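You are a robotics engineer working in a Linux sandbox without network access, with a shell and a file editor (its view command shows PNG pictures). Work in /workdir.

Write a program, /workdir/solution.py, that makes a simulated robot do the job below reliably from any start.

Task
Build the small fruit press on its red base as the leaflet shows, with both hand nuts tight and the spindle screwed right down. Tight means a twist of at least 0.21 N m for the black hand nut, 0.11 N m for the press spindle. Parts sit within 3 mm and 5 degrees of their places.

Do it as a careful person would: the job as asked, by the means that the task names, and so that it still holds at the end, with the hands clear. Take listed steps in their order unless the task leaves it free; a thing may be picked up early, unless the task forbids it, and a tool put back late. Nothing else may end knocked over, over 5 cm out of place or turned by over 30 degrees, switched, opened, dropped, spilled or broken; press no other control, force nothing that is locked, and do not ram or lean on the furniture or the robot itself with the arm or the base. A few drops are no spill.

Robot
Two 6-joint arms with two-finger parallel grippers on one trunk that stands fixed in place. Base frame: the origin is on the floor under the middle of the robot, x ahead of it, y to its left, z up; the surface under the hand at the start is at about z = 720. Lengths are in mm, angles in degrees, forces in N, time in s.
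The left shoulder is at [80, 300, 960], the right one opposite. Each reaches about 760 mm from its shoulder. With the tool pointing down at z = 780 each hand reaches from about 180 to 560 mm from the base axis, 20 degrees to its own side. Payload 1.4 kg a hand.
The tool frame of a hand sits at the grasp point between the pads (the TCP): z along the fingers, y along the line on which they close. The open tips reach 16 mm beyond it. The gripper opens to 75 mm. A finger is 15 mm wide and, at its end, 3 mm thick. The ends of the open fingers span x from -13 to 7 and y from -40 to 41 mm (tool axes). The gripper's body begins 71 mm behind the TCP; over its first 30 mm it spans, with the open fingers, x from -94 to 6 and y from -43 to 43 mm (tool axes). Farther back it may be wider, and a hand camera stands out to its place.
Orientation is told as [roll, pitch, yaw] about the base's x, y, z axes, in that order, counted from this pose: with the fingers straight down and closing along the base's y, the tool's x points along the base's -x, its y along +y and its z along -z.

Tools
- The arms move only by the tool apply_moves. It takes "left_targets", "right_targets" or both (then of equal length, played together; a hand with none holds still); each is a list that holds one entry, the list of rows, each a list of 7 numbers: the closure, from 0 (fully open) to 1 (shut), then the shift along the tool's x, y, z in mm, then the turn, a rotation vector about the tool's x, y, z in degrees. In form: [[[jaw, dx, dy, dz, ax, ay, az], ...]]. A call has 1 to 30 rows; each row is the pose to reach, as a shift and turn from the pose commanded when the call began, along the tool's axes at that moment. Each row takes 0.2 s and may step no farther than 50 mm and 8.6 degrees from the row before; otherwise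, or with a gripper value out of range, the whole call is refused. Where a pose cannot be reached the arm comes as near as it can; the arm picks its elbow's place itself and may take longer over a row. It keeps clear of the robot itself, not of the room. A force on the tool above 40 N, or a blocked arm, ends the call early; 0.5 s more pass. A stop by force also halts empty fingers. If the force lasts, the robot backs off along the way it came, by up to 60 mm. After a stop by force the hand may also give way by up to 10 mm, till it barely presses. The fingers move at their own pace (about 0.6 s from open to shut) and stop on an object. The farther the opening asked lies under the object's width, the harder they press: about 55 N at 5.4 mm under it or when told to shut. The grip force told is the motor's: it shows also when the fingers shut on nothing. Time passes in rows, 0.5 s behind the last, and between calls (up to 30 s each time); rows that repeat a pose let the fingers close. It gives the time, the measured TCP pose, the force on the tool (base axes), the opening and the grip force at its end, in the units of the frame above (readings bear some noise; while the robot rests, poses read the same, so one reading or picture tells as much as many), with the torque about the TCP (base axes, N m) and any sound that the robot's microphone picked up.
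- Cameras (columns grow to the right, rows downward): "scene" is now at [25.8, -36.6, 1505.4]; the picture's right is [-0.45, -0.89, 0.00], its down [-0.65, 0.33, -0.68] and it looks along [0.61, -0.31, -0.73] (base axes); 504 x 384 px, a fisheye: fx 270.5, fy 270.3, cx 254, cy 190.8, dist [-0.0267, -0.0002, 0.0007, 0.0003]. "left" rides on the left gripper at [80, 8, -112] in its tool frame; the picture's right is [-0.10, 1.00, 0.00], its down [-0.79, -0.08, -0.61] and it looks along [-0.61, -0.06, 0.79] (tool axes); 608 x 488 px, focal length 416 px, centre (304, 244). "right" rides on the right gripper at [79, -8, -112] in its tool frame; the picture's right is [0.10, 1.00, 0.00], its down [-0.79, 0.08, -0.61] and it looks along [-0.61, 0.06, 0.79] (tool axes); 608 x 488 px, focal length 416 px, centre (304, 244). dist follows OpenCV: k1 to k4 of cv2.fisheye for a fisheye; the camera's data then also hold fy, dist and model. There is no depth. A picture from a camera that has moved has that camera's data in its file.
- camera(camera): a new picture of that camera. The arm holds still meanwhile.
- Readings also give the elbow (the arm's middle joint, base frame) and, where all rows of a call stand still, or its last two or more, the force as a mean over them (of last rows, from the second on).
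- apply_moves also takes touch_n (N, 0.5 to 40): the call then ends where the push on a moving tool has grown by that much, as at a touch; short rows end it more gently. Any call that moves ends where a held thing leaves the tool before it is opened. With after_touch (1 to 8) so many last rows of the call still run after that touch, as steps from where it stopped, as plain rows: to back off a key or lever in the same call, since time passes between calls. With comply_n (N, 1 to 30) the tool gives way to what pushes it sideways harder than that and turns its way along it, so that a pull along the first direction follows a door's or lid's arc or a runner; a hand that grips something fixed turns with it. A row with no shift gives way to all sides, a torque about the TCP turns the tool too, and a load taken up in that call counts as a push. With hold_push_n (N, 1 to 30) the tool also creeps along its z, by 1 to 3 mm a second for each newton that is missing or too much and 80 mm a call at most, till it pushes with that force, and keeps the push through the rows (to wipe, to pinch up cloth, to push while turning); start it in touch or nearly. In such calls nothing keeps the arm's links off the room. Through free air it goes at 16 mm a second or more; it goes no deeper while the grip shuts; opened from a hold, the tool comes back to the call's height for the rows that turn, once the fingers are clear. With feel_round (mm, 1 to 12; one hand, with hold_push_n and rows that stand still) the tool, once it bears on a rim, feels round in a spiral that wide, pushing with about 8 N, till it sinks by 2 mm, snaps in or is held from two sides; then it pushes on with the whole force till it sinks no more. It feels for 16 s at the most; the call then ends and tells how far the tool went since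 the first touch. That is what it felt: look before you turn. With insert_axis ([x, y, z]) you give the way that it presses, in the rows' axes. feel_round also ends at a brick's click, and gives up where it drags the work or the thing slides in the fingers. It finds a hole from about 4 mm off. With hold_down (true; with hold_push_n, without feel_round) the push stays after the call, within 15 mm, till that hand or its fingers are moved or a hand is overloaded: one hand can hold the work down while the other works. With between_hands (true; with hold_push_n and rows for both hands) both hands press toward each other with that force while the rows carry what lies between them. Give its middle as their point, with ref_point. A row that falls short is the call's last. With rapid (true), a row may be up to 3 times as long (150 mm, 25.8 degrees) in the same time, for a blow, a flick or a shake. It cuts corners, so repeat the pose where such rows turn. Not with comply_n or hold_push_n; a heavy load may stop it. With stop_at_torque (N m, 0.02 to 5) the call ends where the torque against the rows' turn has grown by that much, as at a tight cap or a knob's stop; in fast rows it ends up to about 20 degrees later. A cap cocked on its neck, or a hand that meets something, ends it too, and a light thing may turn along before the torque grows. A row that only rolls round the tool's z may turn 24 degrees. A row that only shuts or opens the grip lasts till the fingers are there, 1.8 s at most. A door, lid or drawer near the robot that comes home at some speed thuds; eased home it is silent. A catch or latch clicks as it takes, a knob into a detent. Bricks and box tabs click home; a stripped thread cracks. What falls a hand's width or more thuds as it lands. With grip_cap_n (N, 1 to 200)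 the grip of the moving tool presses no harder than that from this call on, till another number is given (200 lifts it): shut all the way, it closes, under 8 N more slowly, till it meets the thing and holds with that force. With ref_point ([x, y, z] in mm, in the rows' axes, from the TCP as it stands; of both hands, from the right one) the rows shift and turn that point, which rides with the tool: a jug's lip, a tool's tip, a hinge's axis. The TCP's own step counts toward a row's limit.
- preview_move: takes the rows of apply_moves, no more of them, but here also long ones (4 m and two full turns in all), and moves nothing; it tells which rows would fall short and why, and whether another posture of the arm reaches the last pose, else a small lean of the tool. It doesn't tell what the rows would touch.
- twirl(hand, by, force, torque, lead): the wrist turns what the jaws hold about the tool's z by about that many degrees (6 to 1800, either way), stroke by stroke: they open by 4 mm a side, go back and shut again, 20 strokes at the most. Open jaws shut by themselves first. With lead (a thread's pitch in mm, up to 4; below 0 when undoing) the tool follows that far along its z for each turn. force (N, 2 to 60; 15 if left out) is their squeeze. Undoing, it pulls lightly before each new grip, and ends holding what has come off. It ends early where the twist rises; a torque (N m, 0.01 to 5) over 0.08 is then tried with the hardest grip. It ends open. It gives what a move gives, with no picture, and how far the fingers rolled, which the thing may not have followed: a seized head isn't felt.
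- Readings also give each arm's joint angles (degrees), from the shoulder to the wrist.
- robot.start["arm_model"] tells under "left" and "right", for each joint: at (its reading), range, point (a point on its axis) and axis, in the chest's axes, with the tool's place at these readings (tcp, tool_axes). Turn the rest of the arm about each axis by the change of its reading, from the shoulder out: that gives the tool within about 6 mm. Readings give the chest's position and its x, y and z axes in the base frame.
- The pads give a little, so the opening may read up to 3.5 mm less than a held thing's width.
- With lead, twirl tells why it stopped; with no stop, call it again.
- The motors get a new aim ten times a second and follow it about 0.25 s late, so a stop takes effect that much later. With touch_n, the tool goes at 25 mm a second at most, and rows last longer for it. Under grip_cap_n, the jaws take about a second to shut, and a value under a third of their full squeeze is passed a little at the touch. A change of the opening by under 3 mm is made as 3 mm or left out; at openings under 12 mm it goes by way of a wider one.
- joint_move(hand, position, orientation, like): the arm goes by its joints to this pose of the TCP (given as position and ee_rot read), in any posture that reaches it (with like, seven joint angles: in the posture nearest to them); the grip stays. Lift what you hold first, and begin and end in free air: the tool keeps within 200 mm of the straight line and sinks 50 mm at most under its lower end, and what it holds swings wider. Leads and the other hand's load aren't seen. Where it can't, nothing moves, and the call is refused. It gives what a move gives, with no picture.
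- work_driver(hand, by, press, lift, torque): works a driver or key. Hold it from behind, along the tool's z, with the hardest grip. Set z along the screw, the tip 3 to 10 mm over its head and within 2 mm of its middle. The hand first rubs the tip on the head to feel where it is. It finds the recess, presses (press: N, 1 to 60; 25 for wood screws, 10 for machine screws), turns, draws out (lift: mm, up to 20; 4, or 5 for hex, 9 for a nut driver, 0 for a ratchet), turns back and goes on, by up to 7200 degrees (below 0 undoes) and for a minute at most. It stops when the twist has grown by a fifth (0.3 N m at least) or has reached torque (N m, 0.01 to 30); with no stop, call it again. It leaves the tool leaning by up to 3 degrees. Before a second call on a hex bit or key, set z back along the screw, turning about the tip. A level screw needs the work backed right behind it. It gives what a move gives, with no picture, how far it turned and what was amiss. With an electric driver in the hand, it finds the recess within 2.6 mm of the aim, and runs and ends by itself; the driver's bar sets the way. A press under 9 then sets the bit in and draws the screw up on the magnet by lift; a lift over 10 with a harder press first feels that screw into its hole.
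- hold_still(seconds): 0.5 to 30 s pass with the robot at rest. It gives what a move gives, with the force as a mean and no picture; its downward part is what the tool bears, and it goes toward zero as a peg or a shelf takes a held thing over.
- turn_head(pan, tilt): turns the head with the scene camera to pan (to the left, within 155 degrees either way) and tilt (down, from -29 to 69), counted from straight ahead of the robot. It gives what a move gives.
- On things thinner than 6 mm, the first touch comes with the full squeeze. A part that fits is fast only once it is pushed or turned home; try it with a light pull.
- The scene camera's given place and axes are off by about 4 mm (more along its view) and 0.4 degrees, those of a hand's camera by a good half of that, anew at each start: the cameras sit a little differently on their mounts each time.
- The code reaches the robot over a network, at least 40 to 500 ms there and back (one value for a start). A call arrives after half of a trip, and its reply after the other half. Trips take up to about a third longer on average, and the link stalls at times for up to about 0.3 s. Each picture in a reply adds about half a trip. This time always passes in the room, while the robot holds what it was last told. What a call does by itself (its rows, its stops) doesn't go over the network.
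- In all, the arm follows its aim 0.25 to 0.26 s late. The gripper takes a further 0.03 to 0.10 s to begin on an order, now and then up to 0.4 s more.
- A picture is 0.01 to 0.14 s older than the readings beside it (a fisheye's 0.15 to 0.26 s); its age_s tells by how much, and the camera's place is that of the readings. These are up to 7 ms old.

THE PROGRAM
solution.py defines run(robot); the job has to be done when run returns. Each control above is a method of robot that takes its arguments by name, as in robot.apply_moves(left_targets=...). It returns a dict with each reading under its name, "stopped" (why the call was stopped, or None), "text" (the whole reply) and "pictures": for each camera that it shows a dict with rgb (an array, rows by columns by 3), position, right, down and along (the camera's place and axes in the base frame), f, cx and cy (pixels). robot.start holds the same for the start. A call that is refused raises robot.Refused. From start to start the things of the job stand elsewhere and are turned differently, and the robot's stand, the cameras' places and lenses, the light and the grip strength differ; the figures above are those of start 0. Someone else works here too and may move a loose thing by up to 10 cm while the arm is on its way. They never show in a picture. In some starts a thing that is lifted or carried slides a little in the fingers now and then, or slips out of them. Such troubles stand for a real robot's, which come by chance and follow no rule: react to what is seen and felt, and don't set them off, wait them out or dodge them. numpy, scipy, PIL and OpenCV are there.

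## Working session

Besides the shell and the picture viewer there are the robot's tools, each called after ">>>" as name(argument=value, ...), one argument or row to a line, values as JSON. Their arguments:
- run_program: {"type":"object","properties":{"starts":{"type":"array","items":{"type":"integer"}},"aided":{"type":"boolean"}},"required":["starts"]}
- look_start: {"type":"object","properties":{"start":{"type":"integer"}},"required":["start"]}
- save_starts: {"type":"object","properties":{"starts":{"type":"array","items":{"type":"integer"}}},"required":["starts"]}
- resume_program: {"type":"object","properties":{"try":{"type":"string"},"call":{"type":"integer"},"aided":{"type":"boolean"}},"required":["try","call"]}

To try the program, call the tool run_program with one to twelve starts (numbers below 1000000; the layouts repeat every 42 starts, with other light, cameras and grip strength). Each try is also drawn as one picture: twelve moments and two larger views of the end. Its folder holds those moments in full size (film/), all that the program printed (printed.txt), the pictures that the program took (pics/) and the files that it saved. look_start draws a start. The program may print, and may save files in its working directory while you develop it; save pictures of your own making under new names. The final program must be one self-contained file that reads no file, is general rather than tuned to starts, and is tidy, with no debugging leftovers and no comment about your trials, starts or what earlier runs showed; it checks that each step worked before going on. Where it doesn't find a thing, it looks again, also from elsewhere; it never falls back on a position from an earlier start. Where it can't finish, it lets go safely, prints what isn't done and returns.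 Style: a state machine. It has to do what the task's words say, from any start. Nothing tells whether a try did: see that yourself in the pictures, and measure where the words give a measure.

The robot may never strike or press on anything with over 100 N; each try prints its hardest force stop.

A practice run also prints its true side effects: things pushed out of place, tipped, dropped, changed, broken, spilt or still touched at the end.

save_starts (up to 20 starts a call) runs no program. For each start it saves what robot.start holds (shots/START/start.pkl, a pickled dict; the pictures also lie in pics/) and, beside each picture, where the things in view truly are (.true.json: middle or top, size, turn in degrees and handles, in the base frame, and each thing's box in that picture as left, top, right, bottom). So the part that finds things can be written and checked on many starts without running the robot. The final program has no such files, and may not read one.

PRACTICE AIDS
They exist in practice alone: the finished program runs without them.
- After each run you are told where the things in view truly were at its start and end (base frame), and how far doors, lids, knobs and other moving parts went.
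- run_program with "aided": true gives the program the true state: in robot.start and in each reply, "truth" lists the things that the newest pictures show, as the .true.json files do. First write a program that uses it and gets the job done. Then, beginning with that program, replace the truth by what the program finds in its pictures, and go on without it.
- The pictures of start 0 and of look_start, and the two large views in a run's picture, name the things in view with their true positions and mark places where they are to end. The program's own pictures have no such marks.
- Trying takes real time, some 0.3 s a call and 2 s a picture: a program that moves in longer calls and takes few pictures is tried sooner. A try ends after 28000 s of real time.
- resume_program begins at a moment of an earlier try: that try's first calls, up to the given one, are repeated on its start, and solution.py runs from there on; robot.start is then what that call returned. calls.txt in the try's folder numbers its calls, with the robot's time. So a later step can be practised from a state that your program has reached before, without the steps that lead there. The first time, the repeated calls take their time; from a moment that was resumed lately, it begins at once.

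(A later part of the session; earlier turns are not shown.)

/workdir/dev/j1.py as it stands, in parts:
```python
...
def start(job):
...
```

```bash
cd /workdir/runs; for s in 6 7 8 9 12; do echo == $s; grep -E "MOVE crossbar|wiggle|fit crossbar" 030_start$s/log.txt | tail -n +4 | sed -E 's/ +/ /g; s/\[ /[/g' | head -12; grep -E "MOVE crossbar" 030_start$s/log.txt; done; echo; grep -h -A30 "MOVE hoop" 030_start{6,7,9,12}/log.txt | grep -E "MOVE|peck|pressed" | sed -E 's/ +/ /g; s/\[ /[/g'; for s in 6 7 8 9 12 13; do  sed -n '/MOVE plunger/,/MOVE crossbar/p' 030_start$s/log.txt | grep -E "MOVE [pc][la]|peck|pressed" | sed -E 's/ +/ /g; s/\[ /[/g' | head -12; done
```

```text
== 6
936 fit crossbar [-1.36 -1.46 -0.28 0.22 0.31 -0.26] [107] [0.86]
951 wiggle 2 [0.88 -0.3 27.11 -1.12 -0.09 0.17] [2.9 2.2 3.1]
956 wiggle 3 [2.7 -1.58 27.3 -0.91 -0.24 -0.14] [0.2 -0.2 0.5]
961 wiggle 4 [3.59 -2.25 27.63 -1.3 -0.64 -0.36] [7.3 1.8 1.7]
966 wiggle 5 [6.03 -4.18 27.58 -1.02 -0.93 -0.21] [3.9 0.5 1.5]
970 wiggle 6 [6.69 -4.65 27.34 -1.36 -1.18 0.05] [3.8 0.3 2. ]
976 wiggle 7 [8.77 -4.88 27.74 -1.41 -1.23 -0.27] [5.8 1.4 -0.5]
981 wiggle 8 [9.99 -6.33 27.26 -1.15 -1.22 -0.12] [2.6 0.2 1.1]
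987 wiggle 9 [11.26 -5.32 26.75 -1.56 -1.43 -0.17] [-3.9 -3. -1.2]
992 wiggle 10 [12.51 -4.99 27.4 -1.45 -1.63 -0.03] [6.3 0.3 2.7]
997 wiggle 11 [14.09 -8.48 27.54 -1.79 -1.74 -0.1 ] [2.7 -1.3 1.6]
1031 fit crossbar [-0.63 -0.92 -0.81 0.1 0.36 -0.37] [96] [0.84]
886 MOVE crossbar right 12.39 34 30 [318. -43. 720.] [475.  -59.  895.7] 0.0
== 7
943 fit crossbar [-2.69 -1.57 -1.57 -0.15 0.49 -0.38] [121] [0.87]
958 wiggle 2 [-0.94 0.6 13.09 -0.07 0.18 -0.14] [0.9 -0.4 -2.9]
966 fit crossbar [-2.42 -1.22 -1.74 1.05 0.36 -0.62] [78] [0.9]
899 MOVE crossbar right 11.59 34 35 [329. -54. 720.] [475.  -59.  895.7] 0.0
== 8
960 fit crossbar [-1.2 -1.73 -1.32 0.07 0.37 -0.45] [140] [0.9]
976 wiggle 2 [0.88 -1.3 12.57 -0.35 -0.18 0.19] [2.6 0. -3.6]
985 fit crossbar [-1.41 -1.86 -1.04 0.34 0.14 -0.11] [81] [0.93]
908 MOVE crossbar right 11.63 34 30 [ 332. -109.  720.] [475.  -59.  895.7] 0.0
== 9
1040 fit crossbar [-1.14 -1.5 -1.41 -0.05 0.27 -0.35] [142] [0.92]
1062 wiggle 2 [-0.15 1.39 26.81 -0.83 -0.49 -0.1 ] [1.2 -0.1 0.1]
1067 wiggle 3 [0.57 -0.53 12.94 0.01 0.57 -0.14] [-3.6 -2.9 -6. ]
1075 fit crossbar [-1.41 -1.32 -1.25 0.15 -0.01 -0.12] [76] [0.9]
979 MOVE crossbar right 12.07 34 25 [309. -98. 720.] [475.  -59.  895.7] 0.0
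== 12
1888 fit crossbar [-2.06 -1.04 -0.38 -0.48 0.24 -0.33] [137] [0.92]
1904 wiggle 2 [0.06 -0.08 13.97 -0.35 -0.11 0.11] [-0.1 -0.3 -3.2]
1913 fit crossbar [-1.69 -1.02 -0.6 0.86 0.18 -0.26] [77] [0.89]
1839 MOVE crossbar right 11.75 34 35 [336. -60. 720.] [475.  -59.  895.7] 0.0

722 MOVE hoop right 15.28 16 10 [354. -385. 720.] [475. -59. 830.8] 0.0
772 peck [0. 0.] [0. 0.] [0.28 -0.93 6.39 0.01 -0.03 -0.16] [0.2 -0.3 -2.8]
775 pressed [-0.28 -0.47 -1.54 0.01 -0.12 -0.23] [-0.3 0.3 -0.5]
738 MOVE hoop right 15.24 16 10 [408. -373. 720.] [475. -59. 830.8] 0.0
791 peck [0. 0.] [0. 0.] [-0.09 0.3 6.58 -0.07 -0.11 -0.01] [0.8 0.6 -1.8]
795 pressed [-0.65 0.56 -1.68 -0.07 -0.1 -0.05] [2.8 2.3 3.2]
826 MOVE hoop right 15.28 16 5 [373. -399. 720.] [475. -59. 830.8] 0.0
876 peck [0. 0.] [0. 0.] [-0.66 0.99 4.91 0.2 0.28 0.06] [-1.4 -0.7 -2.7]
879 pressed [0.91 -0.42 1.03 -0.19 -0.22 -0.04] [0.1 1. 0.9]
1691 MOVE hoop right 15.3 16 10 [375. -381. 720.] [475. -59. 830.8] 0.0
1738 peck [0. 0.] [0. 0.] [-0.21 -0.19 6.35 -0.05 0.28 0.21] [0.4 -0.3 -2.2]
1741 pressed [-0.41 -0.38 0.43 -0.13 0.19 0. ] [0.6 1. 1.3]
780 MOVE plunger right 4.11 28 20 [578. -359. 720.] [475. -59. 745.8] 0.0
825 peck [0. 0.] [0. 0.] [-2.62 -0.69 13.26 -0.14 0.4 -0.02] [0.3 0.7 -1.4]
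828 pressed [-0.51 -0.67 0.11 -0.11 -0.18 -0.08] [1. 0.2 3.9]
832 MOVE cap left 16.68 30 25 [387. 215. 726.] [475. -59. 875.1] 0.0
880 peck [0. 0.] [0. 0.] [-0.67 1.22 4.32 0.16 -0.21 0.28] [7.7 -7.7 1.1]
882 pressed [0.27 0.92 -0.55 0.09 -0.5 0.23] [2.2 -2.2 1.9]
800 MOVE plunger right 2.09 28 25 [615. -364. 720.] [475. -59. 745.8] 0.0
846 peck [0. 0.] [0. 0.] [-1.11 -0.05 15.86 0.09 0.12 -0.03] [2.7 1.5 0.3]
850 pressed [0.82 0.09 0.73 0.07 -0.16 0.04] [1.4 2.2 4.9]
854 MOVE cap right 15.68 30 35 [334. 250. 726.] [475. -59. 875.1] 0.0
892 peck [0. 0.] [0. 0.] [-0.46 0.86 2.32 -0.04 0.18 0.21] [1.6 0.7 0.2]
895 pressed [0.91 0.77 -1.2 -0.06 -0.22 0.22] [0.1 -0.7 3.4]
811 MOVE plunger right 3.59 28 20 [597. -364. 720.] [475. -59. 745.8] 0.0
853 peck [0. 0.] [0. 0.] [-0.28 -0.27 15.54 -0.11 0.24 0.05] [0.7 0.5 -0.7]
856 pressed [-0.67 -0.78 0.73 -0.21 0.05 -0.02] [1.3 0.9 4. ]
861 MOVE cap right 17.31 30 25 [330. 208. 726.] [475. -59. 875.1] 0.0
901 peck [0. 0.] [0. 0.] [-0.59 -0.53 1.63 0.06 0.18 -0.2 ] [-0.3 0.7 -0.5]
903 pressed [0.16 -0.52 -0.29 0.06 -0.02 -0.11] [0.8 1.2 4.9]
884 MOVE plunger right 4.79 28 20 [582. -363. 720.] [475. -59. 745.8] 0.0
925 peck [0. 0.] [0. 0.] [0.33 0.21 14.41 0.12 -0.14 -0.03] [-0.1 -0.8 -0.5]
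928 pressed [1.95 0.21 1.1 0.04 -0.73 -0.03] [4.9 2.1 3.6]
933 MOVE cap right 16.52 30 30 [372. 214. 726.] [475. -59. 875.1] 0.0
971 peck [0. 0.] [0. 0.] [-0.98 0.23 3.31 -0.07 0.06 -0.11] [-3.7 -1.7 -1.8]
975 pressed [0.88 0.19 -0.29 -0.06 -0.33 -0.12] [2.5 1.7 4.2]
1746 MOVE plunger right -1.04 28 30 [632. -374. 720.] [475. -59. 745.8] 0.0
1788 peck [0. 0.] [0. 0.] [-0.06 0.27 16.93 0.13 0.01 -0.04] [-0.8 0.3 -0.6]
1791 pressed [2.04 0.12 1.06 0.14 -0.29 0.02] [0.2 0.4 3.2]
1795 MOVE cap right 16.5 30 30 [367. 210. 726.] [475. -59. 875.1] 0.0
1833 peck [0. 0.] [0. 0.] [-0.39 0.66 2.64 -0.01 0.17 0.22] [0.8 0.1 0. ]
1835 pressed [1.09 0.3 -0.98 -0.09 -0.13 0.19] [0. 0.8 5.2]
```

```bash
cd /workdir/runs; for s in 7 8 9 12; do echo == $s; sed -n '/MOVE nut/,$p' 030_start$s/log.txt | grep -E "MOVE|landed|turned|SCREW|TROUBLE|twist|STOP" | sed -E 's/ +/ /g; s/\[ /[/g' | head -16 | cut -c1-150; done; sed -n '/MOVE nut/,$p' 030_start9/log.txt | grep -E "stroke|gauge" | sed -E 's/ +/ /g; s/\[ /[/g' | head -24
```

```text
== 7
967 MOVE nut left 18.31 32 45 [452. 240. 726.] [475. 47. 913.7] 140.0
1009 landed [0. 0.] [0.64 0.13 8.65 -0.7 -0.42 0.03] [1.3 -2.1 2.5]
1024 turned 9.11 pulled [-1.11 -1.36 20.88 -1.23 -0.09 -140.1 ] [-1.6 0. -1.3]
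1042 landed [-0.6 0. ] [0.12 -1.33 8.56 -0.82 -0.28 -0.48] [-3.7 2.3 2.4]
1055 turned 8.18 pulled [0.35 0.02 9.07 -0.96 0.21 -140.61] [-3.6 0.9 -4.7]
1063 SCREW left 45 140.0
1269 TROUBLE the nut is not on its thread
1272 SCREW left 45 140.0
1275 TROUBLE the nut is not on its thread
1276 SCREW left 45 140.0
1279 TROUBLE the nut is not on its thread
1281 SCREW left 45 140.0
1283 TROUBLE the nut is not on its thread
1284 SCREW left 45 140.0
1336 STOP stopped in row 15 (left hand): the torque grew by the amount asked; the commanded pose is now the measured one []
1339 twist 3.0 1.44 [0.03 -0.35 0.61]
== 8
986 MOVE nut left 19.08 32 40 [448. 221. 726.] [475. 47. 913.7] 140.0
1027 landed [0. 0.] [-0.3 0.52 9.78 -0.59 -0.05 -0.57] [2.1 -3.2 4.3]
1040 turned 8.9 pulled [-0.18 0.83 9.54 -0.59 0.87 -140.69] [-11.7 4.5 -7.1]
1047 SCREW left 40 140.0
1218 TROUBLE the nut is not on its thread
1221 SCREW left 40 140.0
1310 TROUBLE the nut is not on its thread
1314 SCREW left 40 140.0
1318 TROUBLE the nut is not on its thread
1319 SCREW left 40 140.0
1326 TROUBLE the nut is not on its thread
1330 SCREW left 40 140.0
1393 STOP stopped in row 16 (left hand): the torque grew by the amount asked; the commanded pose is now the measured one []
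1397 twist 3.0 1.97 [0.04 0.08 0.29]
1399 twist 6.0 4.29 [-0.01 -0.1 0.3 ]
1401 twist 9.0 7.01 [-0.02 -0.16 0.39]
== 9
1076 MOVE nut left 19.1 32 40 [490. 226. 726.] [475. 47. 913.7] 140.0
1115 landed [0. 0.] [1.14 1.06 9.29 -0.67 -0.41 0.29] [1.2 -1.5 4.1]
1127 turned 8.65 pulled [-0.88 -0.31 19.85 -0.78 -0.2 -140.11] [-1.9 0.1 -1.2]
1146 landed [-0.2 -0.2] [-0.16 -0.93 9.52 -0.91 -0.47 0.12] [5.8 -7.4 5. ]
1160 turned 7.02 pulled [-0.07 -2.04 8.11 -1.01 0.58 -140.13] [-2.3 0.2 -4.6]
1166 SCREW left 40 140.0
1173 TROUBLE the nut is not on its thread
1175 SCREW left 40 140.0
1178 TROUBLE the nut is not on its thread
1179 SCREW left 40 140.0
1423 TROUBLE the nut is not on its thread
1427 SCREW left 40 140.0
1434 TROUBLE the nut is not on its thread
1437 SCREW left 40 140.0
1440 TROUBLE the nut is not on its thread
1441 SCREW left 40 140.0
== 12
1914 MOVE nut left 18.55 32 45 [480. 244. 726.] [475. 47. 913.7] 140.0
1955 landed [0. 0.] [-1.21 -1.44 7.76 -0.61 0.12 -0.57] [0.5 -1.1 2.3]
1968 turned 6.77 pulled [0.33 -0.14 8. -0.58 0.32 -140.57] [-2.3 0. -5.2]
1974 SCREW left 45 140.0
2223 STOP stopped in row 15 (left hand): the torque grew by the amount asked; the commanded pose is now the measured one []
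2228 twist 3.0 1.4 [0.02 -0.02 0.38]
2230 twist 6.0 3.85 [0.16 0.11 0.35]
2232 twist 9.0 6.66 [-0.13 -0.49 0.8 ]
2234 twist 12.0 9.59 [0.17 -0.18 0.58]
2238 MOVE nut right 19.14 32 40 [428. 209. 726.] [475. -165. 913.7] 140.0
2290 landed [0. 0.] [-0.05 -0.68 8.23 -0.11 -0.19 -0.81] [2.1 -1.1 7.6]
2302 turned 7.77 pulled [0.89 -0.53 8.66 -0.45 0.13 -140.6 ] [-2.3 -1.3 -6.8]
2308 SCREW right 20 140.0
2316 TROUBLE the nut is not on its thread
2317 SCREW right 20 140.0
2396 TROUBLE the nut is not on its thread
1173 gauge nut [1.05 1.13 0.75 12.57] [36] [0.48] h 8.52
1177 gauge nut [1. 1.06 0.77 17.88] [36] [0.48] h 8.53
1182 gauge nut [1.05 0.91 0.82 27.92] [62] [0.83] h 8.59
1187 gauge nut [-0.4 -0.37 0.63 9.79] [61] [0.81] h 9.22
1203 stroke 0 139.83 8.64 [-0.01 -0.05 0.03] 29.0
1222 stroke 1 139.63 8.06 [-0.05 0.19 0.03] 29.0
1240 stroke 2 139.62 7.48 [-0.01 0.19 -0.01] 29.0
1257 stroke 3 139.67 6.89 [-0.04 0.16 0.02] 29.0
1264 gauge nut [-0.26 -0.74 0.33 15.89] [44] [0.59] h 7.23
1279 stroke 4 139.58 6.65 [-0.11 0.14 0.06] 29.0
1298 stroke 5 139.4 6.07 [0.08 0.23 0.02] 29.0
1320 stroke 6 139.55 5.48 [-0.05 0.03 0.06] 29.0
1338 stroke 7 139.71 4.9 [-0.02 -0.14 0.06] 29.4
1347 gauge nut [-0.14 -0.9 0.04 11.68] [43] [0.57] h 4.94
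1361 stroke 8 139.64 4.36 [-0.09 0.11 0.03] 29.0
1381 stroke 9 139.34 3.78 [-0.09 0.04 0.04] 29.0
1397 stroke 10 139.46 3.2 [0.03 0.07 0.11] 29.4
1416 stroke 11 139.64 2.62 [-0.03 0.11 0.03] 29.0
1423 gauge nut [0.25 -0.85 0.03 -24.31] [38] [0.51] h 2.64
1429 gauge nut [-0.11 0. -0.35 20.4 ] [63] [0.84] h 2.27
1434 gauge nut [0.02 0.03 0.46 -8.13] [6] [0.08] h 2.72
1440 gauge nut [0.04 -0.17 0.26 -10.91] [27] [0.36] h 2.52
1444 gauge nut [-0.04 -0.13 -0.67 59.17] [6] [0.08] h 1.6
1448 gauge nut [-0.16 -0.61 0.26 -9.81] [51] [0.68] h 2.53
```

```bash
cd /workdir/runs; grep -h -E "STOP|TEXT" 030_start*/log.txt | sed -E 's/^[0-9]+ +//; s/TEXT [0-9]+/TEXT/; s/-?[0-9]+(\.[0-9]+)?/N/g' | cut -c1-230 | sort | uniq -c | sort -rn | head -20; grep -h TROUBLE 030_start*/log.txt | cut -d' ' -f2- | sort | uniq -c | sort -rn; python3 - <<'E'
import pickle
s=pickle.load(open('/workdir/shots/0/start.pkl','rb')); print(s['arm_model']['left']['range'])
E
```

```text
     26 TEXT stops so far: N, the hardest at N N
      4 TEXT stopped in row N (left hand): the torque grew by the amount asked; the commanded pose is now the measured one
      4 STOP stopped in row N (left hand): the torque grew by the amount asked; the commanded pose is now the measured one []
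      3 TEXT left hand out of reach, approached as far as the arm can: row N (row N: joint N at its end (N is at the shoulder); short by N mm and N degrees)
      3 STOP None ['left hand out of reach, approached as far as the arm can: row N (row N: joint N at its end (N is at the shoulder); short by N mm and N degrees)']
      2 TEXT stops so far: N
      1 TEXT stopped in row N (right hand): the held thing left the tool; the commanded pose is now the measured one
      1 TEXT stopped in row N (right hand): the arm was blocked; the commanded pose is now the measured one
      1 TEXT stopped in row N (left hand): the force on the tool passed its limit at N N (the readings are from after the stop); the commanded pose is now the measured one
      1 TEXT stopped in row N (left hand): the arm was blocked; the commanded pose is now the measured one
      1 STOP stopped in row N (right hand): the held thing left the tool; the commanded pose is now the measured one []
      1 STOP stopped in row N (right hand): the arm was blocked; the commanded pose is now the measured one []
      1 STOP stopped in row N (left hand): the force on the tool passed its limit at N N (the readings are from after the stop); the commanded pose is now the measured one []
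      1 STOP stopped in row N (left hand): the arm was blocked; the commanded pose is now the measured one []
     16 TROUBLE the nut is not on its thread
     16 TROUBLE the left arm can't reach there
     15 TROUBLE row 1 steps farther than a row can; nothing moved
     14 TROUBLE the right arm can't reach there
      8 TROUBLE the stave does not go in
      7 TROUBLE the plunger is not where it was
      3 TROUBLE the left arm was stopped: out of reach
      1 TROUBLE the right arm was stopped: stopped in row 8 (right hand): the arm was blocked; the commanded pose is now the measured one
      1 TROUBLE the right arm was stopped: stopped in row 4 (right hand): the held thing left the tool; the commanded pose is now the measured one
      1 TROUBLE the left arm was stopped: stopped in row 8 (left hand): the arm was blocked; the commanded pose is now the measured one
      1 TROUBLE the left arm was stopped: stopped in row 5 (left hand): the force on the tool passed its limit at 40 N (the readings are from after the stop); the commanded pose is now the measured one
      1 TROUBLE the crossbar does not go on
[[-148.0, 173.0], [-88.0, 118.0], [0.0, 0.0], [2.0, 175.0], [-88.0, 88.0], [2.0, 178.0], [-118.0, 118.0]]
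```

```bash
cd /workdir/runs; for s in 4 5 6 7 8 9 10 11 12 13 14 15; do awk -v s=$s '/MOVE stave/{if(m)printf "%s:%d ",m,n; m=substr($4,1,1) ($6==31?"W":"T") $7; n=0} / rock /{n++} /MOVE hoop/{exit} END{printf "%s:%d\n",m,n}' 030_start$s/log.txt; done; grep -h -A40 "MOVE stave" 030_start7/log.txt | grep -E " rock |pressed" | sed -E 's/ +/ /g; s/\[ /[/g' | head -24
```

```text
:0
rW30:1 rW30:1 rW40:2 rW5:1 lW25:2 rW30:1 rW30:1 rT10:1 rT20:12
rW25:1 rW30:1 lW10:1 rW5:1 lW25:1 rW35:1 rW30:1 rT10:2 lW20:1 lT25:1
rW30:2 rW30:1 rW40:1 rW5:1 lW25:1 rW30:1 rW30:2 rT10:1 rT20:1 lT25:1
rW30:1 rW35:1 rW40:1 rW5:1 lW25:2 rW30:1 rW30:1 rT10:1 rT25:1 lT30:2
rW25:1 rW30:1 rW40:1 rW5:1 lW25:1 rW25:1 rW30:1 rT10:1 rT20:9 lT25:1
rW30:1 rW30:1 lT40:1 rW5:1 lW25:1 rW30:1 rW30:1 lW45:2 lW20:1 lT25:1
rW30:2 rW30:1 rW40:1 rW5:1 lW20:1 rW30:23 rW30:1 lW40:2 rT20:15 lT25:1
rW30:1 rW35:1 lT40:66 rW5:1 lW25:1 rW30:1 rW30:1 rT10:1 rT25:1 lT30:1
rW30:1 rW30:1 lT40:2 rW10:1 lW25:2 rW30:1 rW30:1 lW45:6 rT25:1 lT25:1
rW30:1 rW30:1 rT40:1 rW10:1 lW25:1 rW30:1 rW30:2 lW45:9 rT25:3 lT25:1
rW30:2 rW30:1 rT40:1 rW5:1 lW25:1 rW30:1 rW30:1 lW45:2 lW20:1 lT25:2
210 rock 0 [0.51 -0.88 21.16 -0.52 -0.4 0.09] [-4.4 -0.7 4.5]
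223 rock 1 [-0.47 0.45 9.17 0.51 -0.04 -0.13] [-0.7 -1. 0. ]
226 pressed [-0.54 0.07 -0.16 0.42 -0.03 -0.08] [-0.7 -0.2 1.9]
279 rock 0 [1.77 -0.16 6.32 -0.17 -0.49 -0.21] [2.8 2.5 0. ]
282 pressed [1.56 0.24 -1.15 -0.09 -0.39 0.14] [0.9 1.1 3.9]
336 rock 0 [-0.27 1.81 6.19 -0.11 -0.01 -0.17] [-2.4 -0.7 0.5]
339 pressed [0.76 1.56 0.82 0.1 -0.22 -0.19] [0. -0.7 3.2]
394 rock 0 [-1.2 1.08 7.52 -0.16 0.14 -0.12] [-3.3 -0.8 -0.3]
396 pressed [-0.83 0.43 -0.13 -0.25 0.05 0.15] [-0.2 -0.3 3.7]
454 rock 0 [-1.07 0.02 7.09 -0.1 0.22 0.2 ] [-4.3 7. -2.3]
456 pressed [-0.41 0.09 -1.12 -0.09 -0.38 0.2 ] [1.3 -0.9 4.4]
507 rock 0 [-0.88 -0.5 5.51 -0.22 0.31 0. ] [4.8 2.9 -0.4]
510 pressed [-0.93 -0.1 -0.45 -0.05 0.21 -0.01] [1.5 2.2 6. ]
565 rock 0 [-0.15 -0.8 21.59 -0.08 -0.21 -0.34] [-3.2 -2.6 6.4]
577 rock 1 [-1.13 -0. 9.59 0.55 -0.36 -0.27] [3. 0.8 0.6]
580 pressed [-0.3 0.86 7.46 0.62 -0.66 -0.15] [1.6 -1.4 6.7]
628 rock 0 [-0.18 -0.57 8.78 -0.11 0.09 0.06] [6.6 1.7 0.3]
631 pressed [-0.47 -1.52 -0.07 -0.12 0.19 0.18] [2.4 0.7 5.3]
676 rock 0 [0.3 -1.53 6.31 -0.48 -0.05 -0.05] [3.9 3.2 0.3]
678 pressed [-0.78 -1.75 0.25 -0.27 0.12 -0.07] [1.8 1. 5.6]
732 rock 0 [1. -2.76 9.16 -0.3 -0. 0.06] [6. -4.8 -1.3]
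734 pressed [1.12 -3.21 -0.24 -0.5 -0.19 0.08] [-0.1 -0.3 5.5]
```

```bash
cd /workdir; for s in $(grep -l "was blocked" runs/030_start*/log.txt); do echo $s; grep -v -E "TEXT|-> f" $s | grep -B7 -m1 "was blocked" | sed -E 's/ +/ /g; s/\[ /[/g' | cut -c1-200; done; grep -E " rock |start \[|HELD|SLID" runs/030_start5/log.txt | tail -n +40 | sed -E 's/ +/ /g; s/\[ /[/g' | head -36
```

```text
runs/030_start14/log.txt
1064 peck [0. 0.] [-12.6 -0.91] [4.42 0.04 35.11 0.13 -3.09 0.34] [2.1 5.8 12.9]
1075 peck [0. 0.] [-14.4 -0.93] [0.91 -0.54 35.05 0.11 -2.49 0.11] [1.2 4.7 13. ]
1085 peck [-0.6 0.4] [-14.94 -0.61] [-5.66 -1.52 34.91 -0.4 -1.92 -0.32] [-0.6 4.1 14.7]
1093 peck [-0.6 0.4] [-13.14 0.54] [-6.23 0.11 34.35 -0.24 -1.42 -0.29] [-0.6 4. 15.3]
1096 HELD [1.92 5.01 0.18] 3 est 1.11 op 26.8
1097 load plunger [0.73 0.02 -0.67 0.28 2.69 -0.14] [82] [0.88] wide [0.74 -0. -0.69 0.28 2.7 -0.12] [83] [0.89] op 26.8
1105 peck [-0.6 0.4] [-11.34 0.72] [2.14 0.43 33.15 -0.1 -2.78 -0.02] [-0.9 3.2 15.5]
1110 STOP stopped in row 8 (right hand): the arm was blocked; the commanded pose is now the measured one []
runs/030_start6/log.txt
1269 load nut [0.04 0.14 0.2 -0.05 0.71 0.01] [45] [0.9] wide [0.05 0.14 0.16 -0.05 0.8 0.01] [45] [0.9] op 29.1
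1279 landed [0. 0.2] [1.34 -2.1 14.87 -2.06 -1.43 -0.03] [-2.6 -0.2 28.8]
1284 HELD [1.14 0.29 8.48] 2 est 1.12 op 29.1
1285 load nut [0.03 0.19 0.2 -0.07 0.57 0.02] [45] [0.9] wide [0.04 0.23 0.17 -0.08 0.64 0.02] [45] [0.9] op 29.1
1295 landed [0. 0.2] [1.3 -1.98 14.95 -1.94 -0.94 0.14] [-3.3 -0.5 29.7]
1298 HELD [2.94 0.89 10.15] 2 est 0.64 op 29.1
1299 load nut [0.08 0.16 0.01 -0.06 1.06 0.02] [46] [0.92] wide [0.11 0.19 -0.06 -0.07 1.19 0.02] [46] [0.92] op 29.1
1310 STOP stopped in row 8 (left hand): the arm was blocked; the commanded pose is now the measured one []
671 HELD [0.97 1.09 -0.96] 0 est 0.41 op 11.2
679 HELD [1.54 2.34 -1.18] 1 est 0.02 op 11.2
680 SLID
684 start [0.12 -2.5 30.17 -2.91 -0.03 0.16]
689 rock 0 [-0.02 2.23 23.36 0.77 -0.22 -0.21] [-1.3 -0.9 6.4]
693 HELD [2.2 3.07 -2.47] 1 est 0.06 op 11.2
696 start [-0.3 2.48 30.1 2.96 -0.1 -0.07]
702 rock 1 [-0.1 1.25 23. 0.77 -0.26 -0.21] [-4.9 -3.9 5.4]
706 HELD [2.93 3.3 -1.78] 2 est 0.41 op 11.2
708 start [0.18 -2.36 29.47 -2.86 0.08 -0.03]
714 rock 2 [0.77 0.24 23.9 0.59 -0.39 -0.21] [1.9 1.6 6.9]
717 HELD [2.38 3.68 -2.43] 2 est 0.4 op 11.2
721 start [0.53 2.09 28.92 2.82 0.19 -0.24]
726 rock 3 [0.04 1.47 23.14 0.9 -0.25 -0.19] [-3.4 -2.6 5.2]
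730 HELD [2.03 3.17 -1.61] 2 est 0.43 op 11.2
734 start [-1.14 -4.05 28.84 -3.12 0.09 0.01]
740 rock 4 [-0.18 2.41 23.6 0.74 -0.31 -0.33] [1.9 0.9 5.6]
744 HELD [2.31 4.31 -2.53] 2 est 0.29 op 11.2
748 start [-1.76 3.12 29.91 2.87 -0.09 0.11]
752 rock 5 [-0.51 1.93 22.9 0.88 -0.07 0.05] [-4.7 -4.7 5.7]
757 HELD [2.81 3.04 -2.47] 2 est 0.31 op 11.2
760 start [1.15 -1.91 29.35 -2.64 -0.09 0.04]
767 rock 6 [0.95 2.04 23.75 0.63 -0.17 -0.09] [0.4 0. 6.1]
771 HELD [2.05 3.4 -2.57] 1 est 0.1 op 11.2
775 start [-0.26 2.88 29.99 3.05 0.17 -0.14]
781 rock 7 [-0.18 2.16 22.99 1.13 -0.27 0.11] [-3.7 -2.9 5.5]
785 HELD [2.36 3.31 -2.1 ] 2 est 0.35 op 11.2
788 start [2.19 -4.11 28.76 -3.07 0. -0.13]
794 rock 8 [-0.34 1.86 24.08 0.71 -0.12 -0.16] [4. 1.6 6.1]
798 HELD [3.86 2.63 -2.3 ] 2 est 0.42 op 11.2
802 start [-1.91 3.11 29.58 3.03 -0.05 -0.08]
807 rock 9 [-1.01 1.75 23.17 0.74 -0.01 -0.14] [-5.5 -2.8 5.7]
811 HELD [1.95 4.13 -2.23] 2 est 0.36 op 11.2
814 start [-0.8 -1.87 30.6 -2.95 0. -0.21]
820 rock 10 [-0.89 0.43 23.2 0.62 -0.19 -0.28] [-4.7 -4.1 4.7]
824 HELD [2.02 3.74 -2.11] 2 est 0.49 op 11.2
```

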